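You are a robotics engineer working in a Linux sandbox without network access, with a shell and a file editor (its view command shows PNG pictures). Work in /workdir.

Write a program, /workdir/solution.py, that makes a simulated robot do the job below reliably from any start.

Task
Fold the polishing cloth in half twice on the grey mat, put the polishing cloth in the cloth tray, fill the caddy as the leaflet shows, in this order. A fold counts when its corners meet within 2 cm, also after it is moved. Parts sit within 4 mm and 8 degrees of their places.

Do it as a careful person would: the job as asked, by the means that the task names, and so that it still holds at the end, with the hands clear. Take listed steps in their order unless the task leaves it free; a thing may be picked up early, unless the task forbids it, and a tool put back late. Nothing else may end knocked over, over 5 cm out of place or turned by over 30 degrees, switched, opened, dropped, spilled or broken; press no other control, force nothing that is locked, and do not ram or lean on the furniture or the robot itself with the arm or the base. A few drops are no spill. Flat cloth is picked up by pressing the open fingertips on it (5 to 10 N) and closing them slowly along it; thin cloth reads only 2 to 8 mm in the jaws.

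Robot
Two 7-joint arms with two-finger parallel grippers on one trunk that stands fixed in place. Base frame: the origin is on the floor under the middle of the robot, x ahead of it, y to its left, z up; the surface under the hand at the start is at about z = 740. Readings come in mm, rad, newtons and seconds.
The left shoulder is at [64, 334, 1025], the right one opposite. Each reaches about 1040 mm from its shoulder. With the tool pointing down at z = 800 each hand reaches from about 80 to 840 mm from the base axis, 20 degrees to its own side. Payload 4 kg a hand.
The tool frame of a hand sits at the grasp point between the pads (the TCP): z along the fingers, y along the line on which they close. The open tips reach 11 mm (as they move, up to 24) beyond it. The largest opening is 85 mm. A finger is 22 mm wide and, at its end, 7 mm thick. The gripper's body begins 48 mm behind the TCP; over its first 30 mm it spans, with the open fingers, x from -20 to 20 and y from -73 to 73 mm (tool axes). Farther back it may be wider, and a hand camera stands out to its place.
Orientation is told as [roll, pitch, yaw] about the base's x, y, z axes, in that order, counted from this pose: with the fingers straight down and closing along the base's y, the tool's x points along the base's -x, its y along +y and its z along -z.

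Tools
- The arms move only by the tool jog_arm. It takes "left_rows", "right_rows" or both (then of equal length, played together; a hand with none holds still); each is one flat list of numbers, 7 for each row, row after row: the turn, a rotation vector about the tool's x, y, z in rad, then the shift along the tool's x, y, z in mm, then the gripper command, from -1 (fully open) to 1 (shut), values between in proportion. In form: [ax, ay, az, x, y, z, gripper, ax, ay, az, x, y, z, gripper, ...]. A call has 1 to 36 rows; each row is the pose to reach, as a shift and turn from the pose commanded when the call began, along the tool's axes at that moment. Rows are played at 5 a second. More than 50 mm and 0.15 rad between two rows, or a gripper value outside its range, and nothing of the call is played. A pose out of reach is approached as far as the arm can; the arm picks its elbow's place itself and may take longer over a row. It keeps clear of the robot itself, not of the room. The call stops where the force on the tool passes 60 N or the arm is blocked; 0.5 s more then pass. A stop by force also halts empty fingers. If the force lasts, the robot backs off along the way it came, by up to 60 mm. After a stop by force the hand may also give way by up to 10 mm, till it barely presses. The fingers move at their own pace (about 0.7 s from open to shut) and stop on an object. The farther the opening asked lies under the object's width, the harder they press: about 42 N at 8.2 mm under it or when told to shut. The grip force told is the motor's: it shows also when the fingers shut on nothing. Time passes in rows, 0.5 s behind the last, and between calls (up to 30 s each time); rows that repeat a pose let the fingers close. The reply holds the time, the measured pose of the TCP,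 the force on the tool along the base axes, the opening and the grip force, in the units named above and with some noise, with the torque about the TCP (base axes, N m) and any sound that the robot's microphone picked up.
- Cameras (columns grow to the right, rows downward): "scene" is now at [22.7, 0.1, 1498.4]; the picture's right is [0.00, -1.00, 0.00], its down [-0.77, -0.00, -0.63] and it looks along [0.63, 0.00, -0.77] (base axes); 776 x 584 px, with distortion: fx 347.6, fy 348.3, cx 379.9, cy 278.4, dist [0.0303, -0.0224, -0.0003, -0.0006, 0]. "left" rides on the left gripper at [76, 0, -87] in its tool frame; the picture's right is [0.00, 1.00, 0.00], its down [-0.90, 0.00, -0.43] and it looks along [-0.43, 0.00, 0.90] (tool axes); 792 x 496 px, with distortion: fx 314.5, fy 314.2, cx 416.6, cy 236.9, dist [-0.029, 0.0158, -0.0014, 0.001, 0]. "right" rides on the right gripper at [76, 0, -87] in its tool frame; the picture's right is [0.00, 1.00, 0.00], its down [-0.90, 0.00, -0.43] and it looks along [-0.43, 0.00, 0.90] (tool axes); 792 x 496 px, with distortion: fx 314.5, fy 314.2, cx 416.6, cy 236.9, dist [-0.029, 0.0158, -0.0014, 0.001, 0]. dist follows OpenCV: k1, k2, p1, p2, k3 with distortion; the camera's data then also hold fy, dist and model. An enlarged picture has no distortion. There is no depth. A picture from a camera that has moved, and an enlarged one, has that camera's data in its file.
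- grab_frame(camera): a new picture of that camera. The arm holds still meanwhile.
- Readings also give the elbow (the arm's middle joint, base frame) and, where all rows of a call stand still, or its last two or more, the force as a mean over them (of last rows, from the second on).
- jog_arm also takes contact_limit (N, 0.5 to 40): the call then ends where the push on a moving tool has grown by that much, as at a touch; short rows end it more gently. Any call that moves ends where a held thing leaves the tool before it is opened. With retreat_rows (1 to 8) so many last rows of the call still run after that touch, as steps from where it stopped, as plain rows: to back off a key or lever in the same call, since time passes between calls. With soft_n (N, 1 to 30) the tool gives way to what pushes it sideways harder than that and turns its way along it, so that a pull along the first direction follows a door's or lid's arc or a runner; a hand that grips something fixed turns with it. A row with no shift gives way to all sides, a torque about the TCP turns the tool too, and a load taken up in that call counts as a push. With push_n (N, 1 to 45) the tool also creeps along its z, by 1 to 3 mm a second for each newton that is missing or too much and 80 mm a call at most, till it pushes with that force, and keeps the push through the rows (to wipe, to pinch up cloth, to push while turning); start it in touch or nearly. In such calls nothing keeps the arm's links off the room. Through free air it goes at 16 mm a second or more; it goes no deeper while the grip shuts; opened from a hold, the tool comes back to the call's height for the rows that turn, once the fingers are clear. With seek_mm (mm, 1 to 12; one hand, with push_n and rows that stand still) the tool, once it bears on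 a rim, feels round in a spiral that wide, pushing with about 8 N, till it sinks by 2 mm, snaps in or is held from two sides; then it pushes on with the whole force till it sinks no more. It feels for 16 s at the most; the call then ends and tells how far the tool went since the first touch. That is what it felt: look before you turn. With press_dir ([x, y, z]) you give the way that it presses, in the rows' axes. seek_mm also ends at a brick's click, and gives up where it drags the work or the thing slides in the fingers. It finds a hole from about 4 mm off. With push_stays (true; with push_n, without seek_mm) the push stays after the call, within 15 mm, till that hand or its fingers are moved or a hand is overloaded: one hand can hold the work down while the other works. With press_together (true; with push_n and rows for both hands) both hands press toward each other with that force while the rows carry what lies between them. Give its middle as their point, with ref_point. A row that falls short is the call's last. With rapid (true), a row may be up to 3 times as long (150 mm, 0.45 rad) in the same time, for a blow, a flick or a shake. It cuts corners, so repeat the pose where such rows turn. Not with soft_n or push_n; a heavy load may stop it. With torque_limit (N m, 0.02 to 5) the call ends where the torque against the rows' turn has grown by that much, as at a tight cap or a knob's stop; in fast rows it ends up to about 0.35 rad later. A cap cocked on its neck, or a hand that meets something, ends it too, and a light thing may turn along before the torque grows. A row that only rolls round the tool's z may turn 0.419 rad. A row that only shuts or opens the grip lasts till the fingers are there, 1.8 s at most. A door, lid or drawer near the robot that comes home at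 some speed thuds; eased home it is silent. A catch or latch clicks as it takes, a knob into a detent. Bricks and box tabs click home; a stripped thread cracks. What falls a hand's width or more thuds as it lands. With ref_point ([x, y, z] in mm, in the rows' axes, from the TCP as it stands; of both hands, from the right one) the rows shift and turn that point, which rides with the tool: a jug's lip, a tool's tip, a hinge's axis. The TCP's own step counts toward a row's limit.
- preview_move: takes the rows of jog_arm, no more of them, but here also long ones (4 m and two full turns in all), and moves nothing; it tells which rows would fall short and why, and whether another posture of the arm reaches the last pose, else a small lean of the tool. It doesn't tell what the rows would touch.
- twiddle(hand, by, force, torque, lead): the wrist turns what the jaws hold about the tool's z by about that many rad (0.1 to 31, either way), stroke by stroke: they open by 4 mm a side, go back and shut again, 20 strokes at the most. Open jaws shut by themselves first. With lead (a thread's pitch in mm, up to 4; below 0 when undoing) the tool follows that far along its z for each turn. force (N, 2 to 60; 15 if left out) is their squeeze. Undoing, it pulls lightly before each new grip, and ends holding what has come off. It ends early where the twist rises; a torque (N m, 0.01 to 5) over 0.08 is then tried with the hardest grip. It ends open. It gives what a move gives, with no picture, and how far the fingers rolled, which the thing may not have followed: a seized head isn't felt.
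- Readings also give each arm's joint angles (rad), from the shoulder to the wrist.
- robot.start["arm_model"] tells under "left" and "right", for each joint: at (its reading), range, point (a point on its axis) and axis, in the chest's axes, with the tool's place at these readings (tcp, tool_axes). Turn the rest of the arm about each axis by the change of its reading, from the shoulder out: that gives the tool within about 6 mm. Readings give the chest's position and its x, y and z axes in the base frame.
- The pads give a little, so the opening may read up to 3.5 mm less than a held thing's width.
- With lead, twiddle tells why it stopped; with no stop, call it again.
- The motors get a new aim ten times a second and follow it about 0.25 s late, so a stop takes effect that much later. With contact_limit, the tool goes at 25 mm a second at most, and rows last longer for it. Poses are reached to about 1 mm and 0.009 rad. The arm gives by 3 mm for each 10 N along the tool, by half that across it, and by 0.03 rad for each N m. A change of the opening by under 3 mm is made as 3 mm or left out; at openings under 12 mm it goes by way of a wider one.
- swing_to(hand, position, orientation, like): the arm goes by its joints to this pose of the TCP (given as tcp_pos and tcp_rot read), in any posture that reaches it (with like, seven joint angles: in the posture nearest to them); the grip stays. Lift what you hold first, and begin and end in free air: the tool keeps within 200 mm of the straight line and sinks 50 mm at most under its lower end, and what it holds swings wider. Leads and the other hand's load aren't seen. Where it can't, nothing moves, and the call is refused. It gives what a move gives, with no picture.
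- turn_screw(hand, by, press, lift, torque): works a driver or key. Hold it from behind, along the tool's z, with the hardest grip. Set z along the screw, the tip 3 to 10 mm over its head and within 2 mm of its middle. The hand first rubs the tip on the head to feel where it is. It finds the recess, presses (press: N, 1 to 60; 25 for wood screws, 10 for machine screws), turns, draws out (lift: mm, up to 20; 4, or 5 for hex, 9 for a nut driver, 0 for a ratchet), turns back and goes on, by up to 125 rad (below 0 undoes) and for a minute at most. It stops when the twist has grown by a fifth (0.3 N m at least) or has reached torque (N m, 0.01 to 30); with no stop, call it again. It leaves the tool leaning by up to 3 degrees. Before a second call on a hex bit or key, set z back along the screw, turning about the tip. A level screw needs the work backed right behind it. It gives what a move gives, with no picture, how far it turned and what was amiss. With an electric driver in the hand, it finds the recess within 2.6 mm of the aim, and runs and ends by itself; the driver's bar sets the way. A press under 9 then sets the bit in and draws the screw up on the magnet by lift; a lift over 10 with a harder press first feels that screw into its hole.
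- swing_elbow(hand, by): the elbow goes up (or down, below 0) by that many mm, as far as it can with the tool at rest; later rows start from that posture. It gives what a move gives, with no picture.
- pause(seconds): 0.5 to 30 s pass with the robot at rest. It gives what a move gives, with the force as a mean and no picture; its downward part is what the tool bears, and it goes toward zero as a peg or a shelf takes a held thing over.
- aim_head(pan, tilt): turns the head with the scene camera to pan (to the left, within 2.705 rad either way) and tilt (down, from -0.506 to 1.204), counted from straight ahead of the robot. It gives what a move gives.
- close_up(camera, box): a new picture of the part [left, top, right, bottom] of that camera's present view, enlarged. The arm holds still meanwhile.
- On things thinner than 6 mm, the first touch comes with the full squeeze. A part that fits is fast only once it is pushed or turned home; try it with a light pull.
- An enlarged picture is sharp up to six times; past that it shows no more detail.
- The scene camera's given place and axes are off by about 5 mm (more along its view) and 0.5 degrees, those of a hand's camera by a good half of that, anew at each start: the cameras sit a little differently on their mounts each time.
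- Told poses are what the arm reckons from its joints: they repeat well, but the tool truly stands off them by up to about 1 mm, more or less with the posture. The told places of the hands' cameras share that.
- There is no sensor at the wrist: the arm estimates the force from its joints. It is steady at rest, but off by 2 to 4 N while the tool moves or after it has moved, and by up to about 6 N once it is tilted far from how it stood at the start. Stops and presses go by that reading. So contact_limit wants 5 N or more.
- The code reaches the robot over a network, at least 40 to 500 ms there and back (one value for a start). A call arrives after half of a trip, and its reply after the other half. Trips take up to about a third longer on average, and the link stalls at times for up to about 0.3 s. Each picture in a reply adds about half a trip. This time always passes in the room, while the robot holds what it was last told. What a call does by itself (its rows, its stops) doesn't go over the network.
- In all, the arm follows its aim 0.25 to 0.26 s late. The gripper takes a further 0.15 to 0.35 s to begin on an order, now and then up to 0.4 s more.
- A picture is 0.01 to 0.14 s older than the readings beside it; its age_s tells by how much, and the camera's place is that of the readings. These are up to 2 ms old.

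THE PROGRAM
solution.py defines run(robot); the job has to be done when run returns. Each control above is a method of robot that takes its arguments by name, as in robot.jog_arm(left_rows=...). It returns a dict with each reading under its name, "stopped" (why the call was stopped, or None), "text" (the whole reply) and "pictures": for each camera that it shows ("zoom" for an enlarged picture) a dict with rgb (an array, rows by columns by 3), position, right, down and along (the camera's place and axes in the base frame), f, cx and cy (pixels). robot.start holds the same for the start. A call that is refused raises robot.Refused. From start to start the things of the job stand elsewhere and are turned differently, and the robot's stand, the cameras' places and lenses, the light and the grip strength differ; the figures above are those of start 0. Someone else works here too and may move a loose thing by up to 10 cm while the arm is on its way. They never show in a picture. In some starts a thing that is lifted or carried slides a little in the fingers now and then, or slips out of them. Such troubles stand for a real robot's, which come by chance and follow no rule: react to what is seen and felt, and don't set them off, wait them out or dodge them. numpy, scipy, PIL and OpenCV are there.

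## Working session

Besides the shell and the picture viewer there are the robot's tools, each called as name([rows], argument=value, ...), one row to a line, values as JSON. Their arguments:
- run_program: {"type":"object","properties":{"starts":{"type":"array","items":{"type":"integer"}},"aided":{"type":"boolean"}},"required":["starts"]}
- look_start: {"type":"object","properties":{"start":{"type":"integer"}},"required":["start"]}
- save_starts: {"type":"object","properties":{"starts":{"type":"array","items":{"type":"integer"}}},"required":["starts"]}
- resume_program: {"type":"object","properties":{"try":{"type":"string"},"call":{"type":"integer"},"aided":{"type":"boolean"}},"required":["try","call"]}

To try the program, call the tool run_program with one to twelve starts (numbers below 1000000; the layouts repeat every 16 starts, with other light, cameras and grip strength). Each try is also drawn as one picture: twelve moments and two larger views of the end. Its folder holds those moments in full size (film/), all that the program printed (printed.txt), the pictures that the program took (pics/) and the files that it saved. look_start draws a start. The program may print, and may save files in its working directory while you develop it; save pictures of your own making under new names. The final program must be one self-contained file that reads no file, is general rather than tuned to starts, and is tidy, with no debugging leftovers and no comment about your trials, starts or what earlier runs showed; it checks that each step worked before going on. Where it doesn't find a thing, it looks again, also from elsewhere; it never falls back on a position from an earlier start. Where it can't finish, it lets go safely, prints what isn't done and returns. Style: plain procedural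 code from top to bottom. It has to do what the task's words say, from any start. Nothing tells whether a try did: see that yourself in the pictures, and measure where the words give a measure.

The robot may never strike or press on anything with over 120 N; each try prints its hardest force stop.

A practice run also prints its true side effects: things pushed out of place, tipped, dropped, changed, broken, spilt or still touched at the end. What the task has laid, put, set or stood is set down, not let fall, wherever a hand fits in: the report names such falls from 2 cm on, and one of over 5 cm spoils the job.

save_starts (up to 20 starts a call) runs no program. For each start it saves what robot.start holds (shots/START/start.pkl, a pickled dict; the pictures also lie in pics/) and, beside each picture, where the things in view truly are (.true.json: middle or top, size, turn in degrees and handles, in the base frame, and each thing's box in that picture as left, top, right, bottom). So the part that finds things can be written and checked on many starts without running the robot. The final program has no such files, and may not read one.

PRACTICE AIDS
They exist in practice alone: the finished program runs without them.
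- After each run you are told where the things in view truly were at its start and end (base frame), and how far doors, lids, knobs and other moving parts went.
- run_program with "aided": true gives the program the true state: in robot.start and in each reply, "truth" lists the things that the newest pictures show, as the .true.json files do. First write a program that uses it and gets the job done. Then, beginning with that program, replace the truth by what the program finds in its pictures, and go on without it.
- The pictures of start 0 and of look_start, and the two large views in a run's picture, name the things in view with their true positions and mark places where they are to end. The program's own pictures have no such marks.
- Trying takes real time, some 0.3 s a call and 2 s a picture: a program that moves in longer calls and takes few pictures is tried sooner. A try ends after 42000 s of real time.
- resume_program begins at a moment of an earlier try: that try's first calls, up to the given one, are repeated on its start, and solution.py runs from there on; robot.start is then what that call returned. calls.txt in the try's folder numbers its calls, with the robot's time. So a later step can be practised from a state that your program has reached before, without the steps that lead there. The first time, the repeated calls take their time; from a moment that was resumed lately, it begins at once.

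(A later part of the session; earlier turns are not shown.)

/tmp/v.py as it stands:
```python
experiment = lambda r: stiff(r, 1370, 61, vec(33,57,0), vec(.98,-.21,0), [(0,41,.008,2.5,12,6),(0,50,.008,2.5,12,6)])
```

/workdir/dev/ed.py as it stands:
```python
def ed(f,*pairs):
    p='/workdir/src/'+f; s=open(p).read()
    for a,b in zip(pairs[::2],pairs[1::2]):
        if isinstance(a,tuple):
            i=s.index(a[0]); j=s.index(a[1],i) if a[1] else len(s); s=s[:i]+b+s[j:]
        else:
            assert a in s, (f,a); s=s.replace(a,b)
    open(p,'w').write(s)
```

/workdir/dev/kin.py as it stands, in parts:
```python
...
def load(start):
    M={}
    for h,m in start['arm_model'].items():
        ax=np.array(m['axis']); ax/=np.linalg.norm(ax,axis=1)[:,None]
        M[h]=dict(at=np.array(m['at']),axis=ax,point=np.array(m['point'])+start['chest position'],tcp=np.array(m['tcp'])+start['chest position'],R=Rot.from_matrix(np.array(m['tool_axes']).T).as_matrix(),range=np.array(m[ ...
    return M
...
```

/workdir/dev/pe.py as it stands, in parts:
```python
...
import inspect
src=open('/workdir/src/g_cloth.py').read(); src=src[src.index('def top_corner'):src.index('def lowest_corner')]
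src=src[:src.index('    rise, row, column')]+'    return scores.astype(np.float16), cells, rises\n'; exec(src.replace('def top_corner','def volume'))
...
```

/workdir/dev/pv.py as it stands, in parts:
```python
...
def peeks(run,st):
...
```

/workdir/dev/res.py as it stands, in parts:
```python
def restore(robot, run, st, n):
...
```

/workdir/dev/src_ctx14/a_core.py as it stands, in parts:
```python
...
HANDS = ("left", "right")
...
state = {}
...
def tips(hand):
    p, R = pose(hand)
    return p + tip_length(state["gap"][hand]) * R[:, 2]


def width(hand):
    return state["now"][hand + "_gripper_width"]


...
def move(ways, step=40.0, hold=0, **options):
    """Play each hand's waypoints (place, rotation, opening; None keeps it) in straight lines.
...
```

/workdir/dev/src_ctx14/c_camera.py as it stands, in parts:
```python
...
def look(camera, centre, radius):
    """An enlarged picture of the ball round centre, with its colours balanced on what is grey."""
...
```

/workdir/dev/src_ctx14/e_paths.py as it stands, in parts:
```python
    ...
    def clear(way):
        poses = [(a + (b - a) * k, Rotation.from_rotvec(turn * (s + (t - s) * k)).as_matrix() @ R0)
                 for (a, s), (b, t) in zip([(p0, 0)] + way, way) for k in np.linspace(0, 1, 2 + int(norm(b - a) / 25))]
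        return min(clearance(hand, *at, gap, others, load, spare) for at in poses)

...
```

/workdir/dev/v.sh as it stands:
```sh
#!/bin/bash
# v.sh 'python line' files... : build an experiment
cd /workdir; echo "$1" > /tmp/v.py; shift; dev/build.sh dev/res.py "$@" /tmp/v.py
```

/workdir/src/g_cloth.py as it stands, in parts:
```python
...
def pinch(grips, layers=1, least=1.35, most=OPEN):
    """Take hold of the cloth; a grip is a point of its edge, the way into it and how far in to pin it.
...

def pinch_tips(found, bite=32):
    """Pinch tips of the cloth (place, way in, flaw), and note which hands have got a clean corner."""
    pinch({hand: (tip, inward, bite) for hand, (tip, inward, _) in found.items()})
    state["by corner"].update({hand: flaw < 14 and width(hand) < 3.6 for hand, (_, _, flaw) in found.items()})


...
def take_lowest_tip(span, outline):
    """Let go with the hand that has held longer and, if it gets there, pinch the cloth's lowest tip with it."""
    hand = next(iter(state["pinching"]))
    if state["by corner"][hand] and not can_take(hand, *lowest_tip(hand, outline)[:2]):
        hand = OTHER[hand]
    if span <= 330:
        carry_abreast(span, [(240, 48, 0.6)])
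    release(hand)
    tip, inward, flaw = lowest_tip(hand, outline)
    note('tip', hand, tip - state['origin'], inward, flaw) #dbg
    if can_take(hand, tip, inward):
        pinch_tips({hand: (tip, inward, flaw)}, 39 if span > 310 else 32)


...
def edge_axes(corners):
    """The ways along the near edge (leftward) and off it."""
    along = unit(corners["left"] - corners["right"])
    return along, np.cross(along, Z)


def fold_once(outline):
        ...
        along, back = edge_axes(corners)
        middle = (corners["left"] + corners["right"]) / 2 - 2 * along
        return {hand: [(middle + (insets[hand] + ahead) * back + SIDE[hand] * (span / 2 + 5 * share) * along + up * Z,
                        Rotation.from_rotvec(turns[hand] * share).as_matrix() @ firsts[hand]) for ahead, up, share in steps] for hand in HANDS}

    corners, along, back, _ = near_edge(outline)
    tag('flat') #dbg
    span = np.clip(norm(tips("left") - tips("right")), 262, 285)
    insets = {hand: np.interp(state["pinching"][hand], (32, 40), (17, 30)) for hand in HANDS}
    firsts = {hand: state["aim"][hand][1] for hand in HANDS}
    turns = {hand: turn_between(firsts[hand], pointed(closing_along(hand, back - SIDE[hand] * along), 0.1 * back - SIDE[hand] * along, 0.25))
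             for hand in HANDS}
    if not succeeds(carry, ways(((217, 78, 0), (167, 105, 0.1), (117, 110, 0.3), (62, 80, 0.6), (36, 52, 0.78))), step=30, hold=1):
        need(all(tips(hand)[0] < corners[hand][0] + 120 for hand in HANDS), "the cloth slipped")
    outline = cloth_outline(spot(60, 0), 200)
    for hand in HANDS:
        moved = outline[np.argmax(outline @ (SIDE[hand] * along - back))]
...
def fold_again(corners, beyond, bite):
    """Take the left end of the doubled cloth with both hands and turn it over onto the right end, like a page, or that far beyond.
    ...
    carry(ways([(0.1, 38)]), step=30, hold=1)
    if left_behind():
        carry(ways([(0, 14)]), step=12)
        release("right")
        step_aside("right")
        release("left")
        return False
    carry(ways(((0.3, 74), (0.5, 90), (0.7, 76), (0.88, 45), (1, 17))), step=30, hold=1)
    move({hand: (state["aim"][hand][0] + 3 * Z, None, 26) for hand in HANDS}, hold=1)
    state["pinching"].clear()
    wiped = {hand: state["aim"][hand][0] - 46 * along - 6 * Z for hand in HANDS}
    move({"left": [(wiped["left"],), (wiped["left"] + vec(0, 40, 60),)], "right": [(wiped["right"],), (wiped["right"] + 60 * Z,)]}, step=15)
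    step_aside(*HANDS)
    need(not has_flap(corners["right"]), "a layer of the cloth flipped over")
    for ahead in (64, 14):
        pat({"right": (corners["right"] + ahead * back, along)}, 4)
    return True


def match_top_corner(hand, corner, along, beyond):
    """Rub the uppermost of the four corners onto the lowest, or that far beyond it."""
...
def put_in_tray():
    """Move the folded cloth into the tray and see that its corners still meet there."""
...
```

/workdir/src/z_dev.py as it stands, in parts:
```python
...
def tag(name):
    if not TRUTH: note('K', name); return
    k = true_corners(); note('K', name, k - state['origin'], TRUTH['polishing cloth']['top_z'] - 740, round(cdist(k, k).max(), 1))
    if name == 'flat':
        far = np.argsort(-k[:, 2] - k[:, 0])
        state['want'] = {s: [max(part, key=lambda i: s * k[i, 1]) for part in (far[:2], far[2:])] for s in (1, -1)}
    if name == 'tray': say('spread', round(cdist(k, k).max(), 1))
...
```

View /workdir/view/a.png

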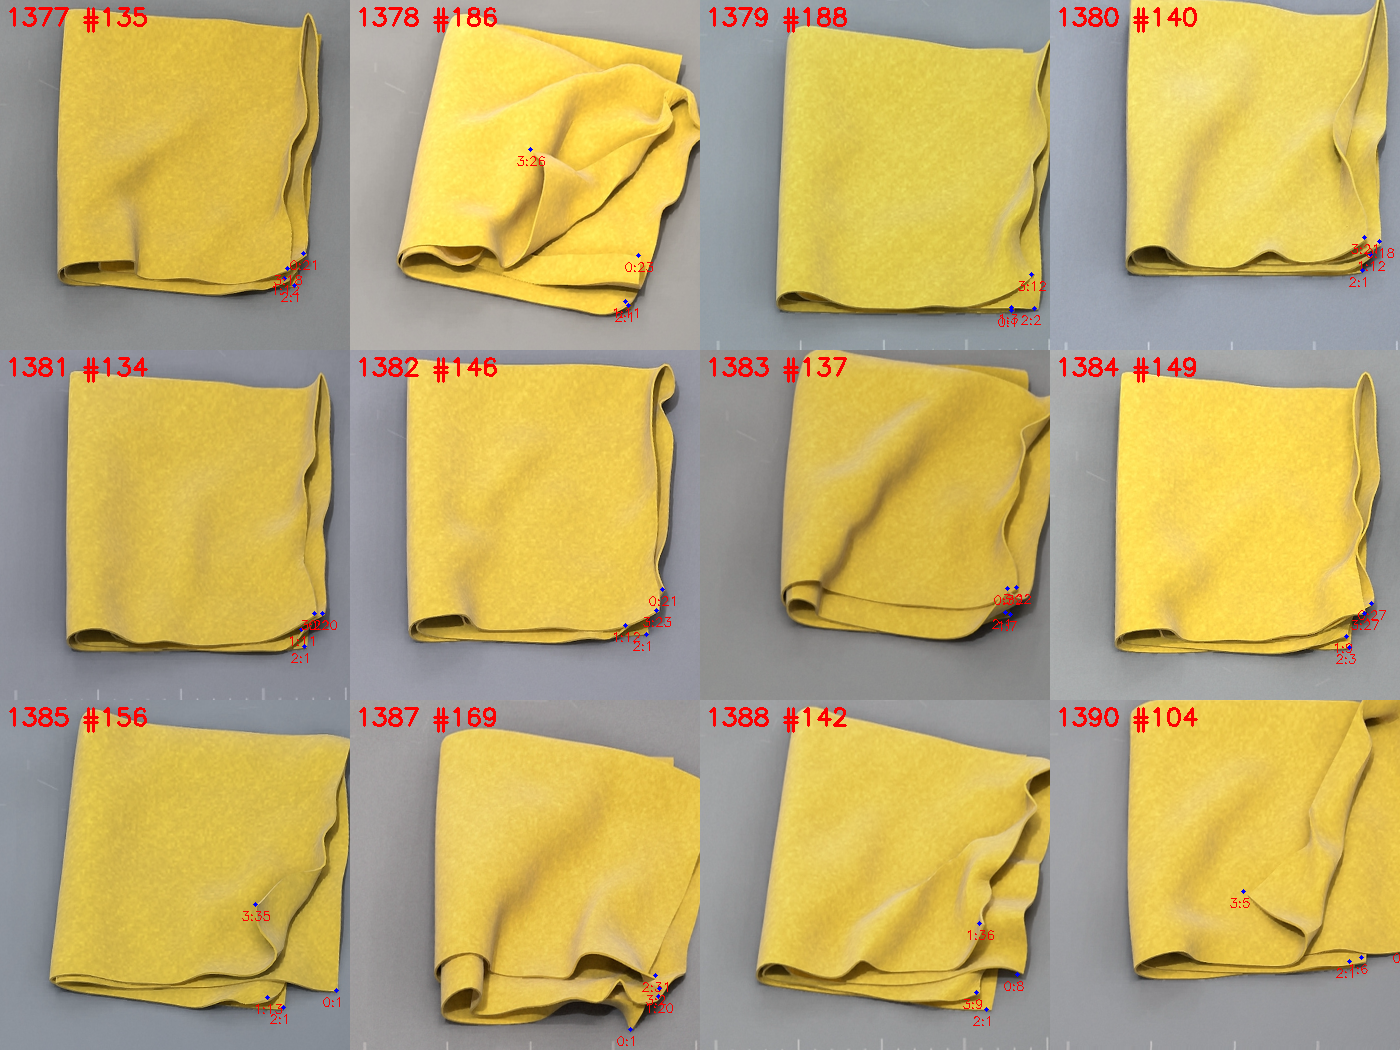

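```bash
cd /workdir; for s in 1381 1384 1385 1388 1390 1382; do echo == $s $(grep -a ^origin runs/042_start$s/out.txt); grep -a -B5 -A6 '^behind' runs/042_start$s/out.txt | grep -a -E 'jog_a (carry|fold_again)' | sed -E 's/ e\[[^]]*\] j[0-9.]+//g; s/\[[0-9]+ [0-9]+\] jog_a//' | cut -c1-250; done
```

```text
== 1381 origin [453,-23,740] 397.59
#128  carry<fold_again<fold_cloth |l [587.4,88.4,793.5] F[-2,0,0] w4.8 |r [507.9,67.2,801.2] F[1,1,-1] w3.6 
#130  carry<fold_again<fold_cloth |l [576.7,-133.1,777.2] F[-2,1,-2] w4.8 |r [503.2,-142.5,779.6] F[0,-2,1] w3.6 
#131  fold_again<fold_cloth<succeeds |l [576.6,-132.7,780.7] F[0,0,-1] w26.0 |r [504.2,-142.6,782.1] F[0,-1,0] w26.4 
#132  fold_again<fold_cloth<succeeds |l [576.6,-138.4,834.9] F[0,0,0] w26.0 |r [503.7,-187.8,836.4] F[0,-2,-3] w26.4 
== 1384 origin [370,-72,740] 249.97
#143  carry<fold_again<fold_cloth |l [502.0,37.6,793.1] F[-1,1,-2] w3.5 |r [423.4,26.3,802.4] F[-2,-2,0] w3.5 
#145  carry<fold_again<fold_cloth |l [494.1,-174.2,778.3] F[-1,-1,0] w3.5 |r [422.7,-182.9,780.0] F[2,0,2] w3.5 
#146  fold_again<fold_cloth<succeeds |l [494.9,-173.8,780.9] F[0,0,0] w26.4 |r [422.3,-182.9,781.9] F[0,0,1] w25.5 
#147  fold_again<fold_cloth<succeeds |l [494.9,-179.4,834.9] F[-1,-1,-1] w26.4 |r [422.6,-228.7,836.4] F[-2,1,1] w25.5 
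== 1385 origin [395,-21,740] 296.81
#150  carry<fold_again<fold_cloth |l [523.4,100.7,792.5] F[-1,-2,0] w3.6 |r [446.1,69.5,800.0] F[1,2,1] w3.6 
#152  carry<fold_again<fold_cloth |l [520.3,-122.6,775.5] F[0,0,1] w3.6 |r [445.7,-143.5,779.1] F[0,2,-1] w3.6 
#153  fold_again<fold_cloth<succeeds |l [520.4,-122.1,778.1] F[0,-1,0] w25.7 |r [445.5,-143.7,781.6] F[1,2,0] w25.7 
#154  fold_again<fold_cloth<succeeds |l [521.4,-128.4,833.2] F[-1,0,0] w25.7 |r [445.5,-189.6,835.9] F[1,2,0] w25.7 
== 1388 origin [452,-24,740] 397.45
#136  carry<fold_again<fold_cloth |l [610.9,73.8,793.6] F[0,2,0] w2.3 |r [528.3,68.8,802.0] F[0,-1,-2] w2.9 
#138  carry<fold_again<fold_cloth |l [573.5,-134.1,778.6] F[0,3,-1] w2.3 |r [499.1,-137.4,780.0] F[1,0,1] w2.9 
#139  fold_again<fold_cloth<succeeds |l [573.8,-134.2,781.0] F[1,1,-1] w25.5 |r [499.5,-137.2,782.5] F[0,0,0] w25.5 
#140  fold_again<fold_cloth<succeeds |l [568.0,-139.8,835.7] F[0,0,0] w25.5 |r [492.8,-183.1,836.7] F[0,1,0] w25.5 
== 1390 origin [402,-71,740] 346.68
#98  carry<fold_again<fold_cloth |l [532.5,41.5,793.2] F[-1,-1,1] w4.7 |r [461.4,21.2,802.2] F[0,2,0] w4.0 
#100  carry<fold_again<fold_cloth |l [544.3,-174.9,777.8] F[0,0,1] w4.7 |r [476.5,-182.2,780.4] F[1,0,2] w4.0 
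#101  fold_again<fold_cloth<succeeds |l [544.6,-174.9,780.0] F[0,0,0] w25.6 |r [475.6,-182.0,783.0] F[0,1,0] w25.9 
#102  fold_again<fold_cloth<succeeds |l [548.5,-180.8,834.7] F[0,-1,1] w25.6 |r [479.2,-227.7,837.0] F[-2,0,0] w25.9 
== 1382 origin [395,-23,740] 299.70
#140  carry<fold_again<fold_cloth |l [529.2,96.1,793.0] F[-1,0,0] w3.6 |r [454.2,76.2,800.6] F[1,1,0] w3.1 
#142  carry<fold_again<fold_cloth |l [521.8,-113.6,777.6] F[-1,0,1] w3.6 |r [453.3,-135.0,779.4] F[0,2,1] w3.1 
#143  fold_again<fold_cloth<succeeds |l [521.6,-113.6,780.4] F[-1,-1,0] w26.3 |r [453.3,-135.1,782.1] F[0,2,2] w26.0 
#144  fold_again<fold_cloth<succeeds |l [522.5,-119.9,834.8] F[-2,0,0] w26.3 |r [452.8,-180.3,836.7] F[0,3,0] w26.0 
```

```bash
cd /workdir; for s in 1385 1387 1379 1388; do echo == $s; sed -n '/^origin/,/^K flat/p' runs/042_start$s/out.txt | grep -a -E '^(W|tip|taut|edge|LOST|truth)|stopped' | sed -E 's/ e\[[^]]*\] j[0-9.]+//g; s/\[[0-9]+ [0-9]+\] jog_a//; s/; the commanded.*//' | grep -v 'the push' | cut -c1-200; done
```

```text
== 1385
truth [[146,84,7],[123,-0,1],[-29,11,1],[37,149,5]]
W 1 2.90
W 1 9.10
truth [[19,117,1],[7,-173,11],[252,-13,16],[235,102,43]]
edge [14,115,0] [11,-175,0] [20,5,12]
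edge [14,115,0] [11,-175,0] [20,5,12]
truth [[19,117,1],[6,-174,7],[243,-20,6],[271,103,5]]
edge [15,116,0] [7,-174,0] [21,4,12]
W 1 6.50 2.40
#82  carry<carry_abreast<hang |l [464.5,88.7,832.8] F[0,1,0] w0.0 |r [461.4,-162.9,833.1] F[-1,1,-2] w2.4 stopped in row 3 (left hand): the held thing left the tool
LOST the cloth slipped ['right']
truth [[40,-99,4],[229,-169,65],[68,-108,1],[91,28,2]]
W 1 1.90
#90  carry<carry_abreast<hang |l [372.2,131.2,1124.8] F[-1,-3,1] w1.9 |r [372.7,-173.9,1124.4] F[0,8,0] w2.4 stopped in row 22 (right hand): the force on the tool changed by as much as was asked
taut 199.30 278.14 [-0.6, -3.3, 0.6] [-0.1, 7.6, 0.1]
truth [[260,137,70],[261,-138,60],[-9,-159,1],[-11,151,1]]
edge [-13,151,0] [-10,-157,0] [3.8,2.7,3.49]
edge [-13,151,0] [-10,-157,0] [3.8,2.7,3.49]
edge [-13,151,0] [-10,-157,0] [3.8,2.7,3.49]
== 1387
truth [[214,-66,8],[169,-134,1],[40,-64,1],[137,45,1]]
W 1 3.20
W 1 2.80
truth [[43,104,1],[-9,-60,3],[250,-16,12],[222,70,61]]
edge [45,103,0] [-10,-58,0] [5,19,72]
tip right [39,102,0] [0.71,-0.71,0] 4.79
W 1 2.40
#39  carry<carry_abreast<hang |l [429.4,79.9,1123.9] F[0,-1,0] w2.8 |r [431.0,-223.4,1124.2] F[-1,6,0] w2.4 stopped in row 23 (right hand): the force on the tool changed by as much as was asked
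taut 187.21 276.57 [0.1, -1.2, 0.5] [-0.7, 5.5, -0.4]
truth [[261,-130,52],[23,-19,1],[173,-3,1],[217,155,63]]
edge [91,108,0] [22,-19,0] [19,6,85]
tip left [22,-16,0] [0.99,0.16,0] 5.35
W 1 2.00
#50  carry<carry_abreast<hang |l [431.3,86.2,1123.9] F[-1,0,0] w2.0 |r [431.5,-229.7,1124.9] F[-1,4,0] w0.0 stopped in row 17 (right hand): the force on the tool changed by as much as was asked
LOST the cloth slipped ['left']
truth [[121,-13,13],[231,169,57],[112,85,1],[-38,98,1]]
W 1 2.00
#58  carry<carry_abreast<hang |l [431.5,120.2,1125.4] F[0,-2,0] w2.0 |r [430.5,-263.2,1124.1] F[0,5,-2] w2.0 stopped in row 15 (left hand): the force on the tool changed by as much as was asked
taut 300.96 356.54 [-0.4, -1.5, 0.4] [-0.4, 4.6, -2.0]
truth [[158,-86,13],[190,169,62],[-23,13,1],[128,-188,39]]
edge [-24,12,0] [19,-47,0] [1,26,121]
tip left [-24,14,0] [0.98,-0.21,0] 1.34
W 1 1.60
#69  carry<carry_abreast<hang |l [430.6,110.5,1124.9] F[0,-3,1] w1.6 |r [431.5,-253.7,1124.2] F[-1,6,-1] w2.0 stopped in row 21 (right hand): the force on the tool changed by as much as was asked
taut 256.95 337.68 [-0.2, -2.7, 0.6] [-1.1, 6.2, -1.2]
truth [[61,-221,15],[-28,43,8],[190,158,62],[147,-125,10]]
edge [-40,44,0] [66,-225,0] [3,9,13]
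tip right [54,-211,0] [0.72,0.7,0] 8.71
W 1 2.40
taut 366.18 410.73 [-0.4, 0.0, 0.6] [-3.0, 3.4, -1.8]
truth [[190,-217,72],[-9,-4,1],[190,194,62],[12,10,1]]
edge [104,119,0] [-10,-9,0] [26,8,72]
tip left [-11,-4,0] [1,-0.08,0] 7.00
W 1 2.80
#91  carry<carry_abreast<hang |l [430.9,78.1,1123.5] F[-1,-2,-1] w2.8 |r [431.2,-220.3,1124.4] F[0,5,-1] w1.2 stopped in row 5 (left hand): the force on the tool changed by as much as was asked
taut 256.76 271.69 [-1.0, -1.6, -1.2] [-0.4, 5.3, -1.1]
truth [[262,-157,58],[262,130,51],[8,172,1],[3,-134,5]]
edge [5,171,0] [1,-132,0] [6.48,4.87,5.99]
edge [5,171,0] [1,-132,0] [6.48,4.87,5.99]
truth [[261,-176,58],[261,111,50],[7,152,1],[-0,-158,3]]
edge [4,151,0] [-1,-157,0] [6.28,4.42,3.48]
edge [4,151,0] [-1,-157,0] [6.28,4.42,3.48]
== 1379
truth [[278,-24,6],[209,-90,1],[105,18,1],[256,67,3]]
W 1 6.00
W 1 2.80
truth [[46,73,1],[44,-144,3],[217,-38,16],[222,79,38]]
edge [37,79,0] [45,-146,0] [5,5,45]
tip right [37,79,0] [0.76,-0.65,0] 5.68
W 1 2.80
#70  carry<carry_abreast<hang |l [430.2,125.8,1124.5] F[-1,-4,0] w2.4 |r [430.6,-168.2,1123.9] F[1,5,0] w2.8 stopped in row 21 (left hand): the force on the tool changed by as much as was asked
taut 187.07 267.22 [-1.3, -3.5, 0.3] [1.4, 4.7, -0.5]
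truth [[225,-138,17],[71,-143,1],[129,160,12],[234,167,17]]
edge [129,156,0] [71,-144,0] [6.51,3.89,4.72]
edge [129,156,0] [71,-144,0] [6.51,3.89,4.72]
truth [[223,-141,3],[71,-143,1],[129,160,12],[189,138,6]]
edge [125,153,0] [72,-145,0] [8,4,6]
W 1 2.00 2.00
#83  carry<carry_abreast<hang |l [429.9,138.7,1124.0] F[0,-4,0] w2.0 |r [430.9,-181.8,1124.3] F[1,5,0] w2.0 stopped in row 10 (left hand): the force on the tool changed by as much as was asked
taut 261.31 293.79 [0.5, -3.7, 0.1] [1.2, 4.8, -0.5]
truth [[-12,-162,6],[261,-142,52],[262,163,60],[-22,147,1]]
edge [-24,144,0] [-6,-164,0] [3.87,6.14,3.24]
edge [-24,144,0] [-6,-164,0] [3.87,6.14,3.24]
edge [-24,144,0] [-6,-164,0] [3.87,6.14,3.24]
== 1388
truth [[150,45,17],[117,-41,1],[-7,36,1],[81,132,3]]
W 1 3.60
W 1 4.40
truth [[13,-22,5],[84,-62,2],[252,-15,63],[244,92,69]]
edge [14,-27,0] [90,-109,0] [68,11,102]
tip right [90,-109,0] [0.63,0.78,0] 11.66
W 1 2.30
taut 180.40 297.95 [-0.8, 0.9, -1.9] [0.8, 0.0, -0.9]
truth [[75,-35,1],[253,-116,76],[194,121,1],[238,204,65]]
edge [214,171,0] [74,-36,0] [25,2,33]
tip left [74,-38,0] [0.97,0.24,0] 2.06
W 1 0.00
W 1 2.10
#65  carry<carry_abreast<hang |l [429.0,114.7,1122.8] F[-1,0,-1] w2.3 |r [429.8,-162.1,1124.5] F[1,3,0] w2.3 stopped in row 20 (left hand): the force on the tool changed by as much as was asked
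taut 180.60 250.13 [-0.6, -0.2, -1.1] [1.0, 2.9, -0.3]
truth [[263,125,49],[260,-92,75],[13,-88,10],[-15,120,1]]
edge [-15,119,0] [15,-91,0] [2,19,51]
tip right [-18,117,0] [0.85,-0.52,0] 2.53
W 1 2.30
#76  carry<carry_abreast<hang |l [430.0,130.1,1124.6] F[0,-2,0] w2.3 |r [430.2,-178.3,1124.0] F[1,4,2] w2.3 stopped in row 13 (left hand): the force on the tool changed by as much as was asked
taut 237.62 281.54 [0.2, -1.7, -0.4] [1.4, 4.3, 2.5]
truth [[263,141,51],[-1,157,1],[-5,-159,4],[263,-135,54]]
edge [-4,154,0] [-6,-159,0] [0.48,2.83,1]
edge [-4,154,0] [-6,-159,0] [0.48,2.83,1]
edge [-4,154,0] [-6,-159,0] [0.48,2.83,1]
```

```bash
cd /workdir
cat > /tmp/e.py <<'EOF'
exec(open('/workdir/dev/ed.py').read())
ed('g_cloth.py','def pinch_tips(found, bite=32):','def pinch_tips(found):',
'pinch({hand: (tip, inward, bite) for hand, (tip, inward, _) in found.items()})','pinch({hand: (tip, inward, 32) for hand, (tip, inward, _) in found.items()})',
', 39 if span > 310 else 32)',')',
'insets = {hand: np.interp(state["pinching"][hand], (32, 40), (17, 30)) for hand in HANDS}','insets = {hand: np.interp(width(hand), (1.9, 2.3), (28, 17)) for hand in HANDS}',
'''    move({hand: (state["aim"][hand][0] + 3 * Z, None, 26) for hand in HANDS}, hold=1)
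    state["pinching"].clear()
    wiped = {hand: state["aim"][hand][0] - 46 * along - 6 * Z for hand in HANDS}
''','''    look("right", tips("right"), 85); look("scene", tips("right"), 110); tag('landed') #dbg
    move({hand: (state["aim"][hand][0] + up * Z, None, 26) for hand, up in zip(HANDS, (6, 3))}, hold=1)
    look("right", tips("right"), 85); look("scene", tips("right"), 110); tag('opened') #dbg
    state["pinching"].clear()
    wiped = {hand: state["aim"][hand][0] - 46 * along - down * Z for hand, down in zip(HANDS, (2, 6))}
''')
EOF
python3 /tmp/e.py; grep -a -E '^#(8[5-9]|9[0-3]) |^P|^errors' runs/042_start1390/out.txt | cut -c1-200 | head -20
cat > dev/r10.py <<'EOF'

def experiment(robot):
    restore(robot, '042', 1390, 89)
    P = []
    with open('/workdir/runs/042_start1390/peeks.pkl', 'rb') as f:
        for _ in range(2): P.append(pickle.load(f))
    corners = {p['hand']: p['low'] for p in P}
    fold_again(corners, 5.28, 41); tag('patted')
    if MORE:
        match_top_corner("right", corners["right"], edge_axes(corners)[0], 2); tag('twice'); put_in_tray(); tag('tray')
EOF
dev/v.sh "MORE = False" dev/r10.py
```

```text
#85 [169 1043] close peek<match_corners<fold_cloth right
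#86 [171 1046] jog_a peek<match_corners<fold_cloth |l [379.8,105.4,816.2] F[1,-1,1] w85.3 e[193,165,1388] j0.39 |r [413.8,-255.2,817.4] F[0,2,0] w85.0 e[238,-208,1386] j0.32 
#87 [171 1047] close peek<match_corners<fold_cloth left
#88 [171 1049] close peek<match_corners<fold_cloth right
P l 2 [-7,144,7] [-12,153] err [0.93,-0.48,3] [-0.82,1.77] mem [-3.32,-1.23] rel [[3,-7,3],[27,-313,5],[25,-307,1],[0,0,0]] [0, 3] 314
P r 2 [16,-159,7] [17,-158] err [-0.57,2.27,1] [2.68,-2.23] mem [2.68,-2.23] rel [[-22,300,2],[2,-6,4],[0,0,0],[-25,307,-1]] [1, 2] 314
errors [-2.03,3.37,0] [3.55,-0.16,0]
#89 [176 1061] jog_a step_aside<fold_again<fold_cloth |l [422.2,228.8,930.0] F[0,0,1] w30.2 e[176,285,1427] j0.61 |r [423.0,-371.8,930.6] F[0,1,0] w29.9 e[177,-310,1429] j0.57 
#90 [176 1063] close cloth_outline<fold_again<fold_cloth scene
#91 [178 1068] jog_a sweep<pinch<fold_again |l [524.8,75.2,784.9] F[0,0,1] w54.4 e[322,183,1320] j0.95 
#92 [180 1078] jog_a sweep<pinch<fold_again |l [525.2,75.0,761.7] F[0,-1,8] w54.7 e[332,178,1307] j0.94 
#93 [182 1103] jog_a sweep<pinch<fold_again |l [528.3,49.9,765.2] F[0,2,9] w4.7 e[329,164,1302] j0.99 
P r 4 [15,-128,13] [17,-128] err [-33,-37,8] [4,27] mem [3.68,-3.23] rel [[9,-34,1],[0,-6,6],[0,0,0],[34,64,4]] [3, 2] 101
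P r 4 [26,-198,12] [12,-164] err [-1.57,4.02,0] [-1,-9] mem [3.68,-3.23] rel [[13,-42,0],[0,-8,5],[0,0,0],[14,-47,11]] [3, 2] 50
P r 4 [-1,-168,12] [17,-158] err [0.43,-0.48,4] [3.68,-3.23] mem [3.68,-3.23] rel [[13,-43,0],[-1,-9,4],[0,0,0],[-15,-13,7]] [3, 2] 45
P r 4 [22,-181,13] [22,-158] err [-0.82,-0.73,5] [9,-3] mem [3.68,-3.23] rel [[15,-43,0],[0,-8,6],[0,0,0],[10,-26,7]] [3, 2] 46
P r 4 [9,-164,13] [17,-158] err [0.43,-1.23,1] [3.68,-3.23] mem [3.68,-3.23] rel [[13,-40,0],[-1,-7,5],[0,0,0],[-5,-8,11]] [3, 2] 42
P l 4 [95,271,17] [91,259] err [0.18,1.52,0] [-0.32,-0.23] mem [4.68,0.77] rel [[21,-21,4],[2,6,7],[0,0,0],[3,10,11]] [3, 2] 37
P l 4 [94,261,17] [92,259] err [0.43,1.02,-1] [0.18,-0.73] mem [-0.32,-0.23] rel [[22,-29,-1],[2,5,6],[0,0,0],[2,1,12]] [3, 2] 40
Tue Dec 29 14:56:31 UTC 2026
```

```bash
cd /workdir && ls && cat dev/build.sh && cat dev/v.sh && cat dev/r10.py && wc -l src/*.py && ls runs | tail -20
```

```text
__pycache__
dev
pics
runs
shots
solution.py
src
start0
view
#!/bin/bash
# dev/build.sh [experiment files]  -> solution.py with the spy;   dev/build.sh final -> clean solution.py
cd /workdir
if [ "$1" = final ]; then cat src/[a-y]_*.py | grep -v '#dbg$' > solution.py; else cat src/[a-y]_*.py "$@" src/z_dev.py > solution.py; fi
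python3 -m py_compile solution.py && date
#!/bin/bash
# v.sh 'python line' files... : build an experiment
cd /workdir; echo "$1" > /tmp/v.py; shift; dev/build.sh dev/res.py "$@" /tmp/v.py

def experiment(robot):
    restore(robot, '042', 1390, 89)
    P = []
    with open('/workdir/runs/042_start1390/peeks.pkl', 'rb') as f:
        for _ in range(2): P.append(pickle.load(f))
    corners = {p['hand']: p['low'] for p in P}
    fold_again(corners, 5.28, 41); tag('patted')
    if MORE:
        match_top_corner("right", corners["right"], edge_axes(corners)[0], 2); tag('twice'); put_in_tray(); tag('tray')
  253 src/a_core.py
  112 src/c_camera.py
  186 src/d_things.py
  122 src/e_paths.py
  331 src/f_parts.py
  743 src/g_cloth.py
  141 src/x_run.py
   65 src/z_dev.py
 1953 total
039_start1367
039_start1369
039_start1370
039_start1372
039_start1373
039_start1375
040_start1370
041_start1370
042_start1377
042_start1378
042_start1379
042_start1380
042_start1381
042_start1382
042_start1383
042_start1384
042_start1385
042_start1387
042_start1388
042_start1390
```

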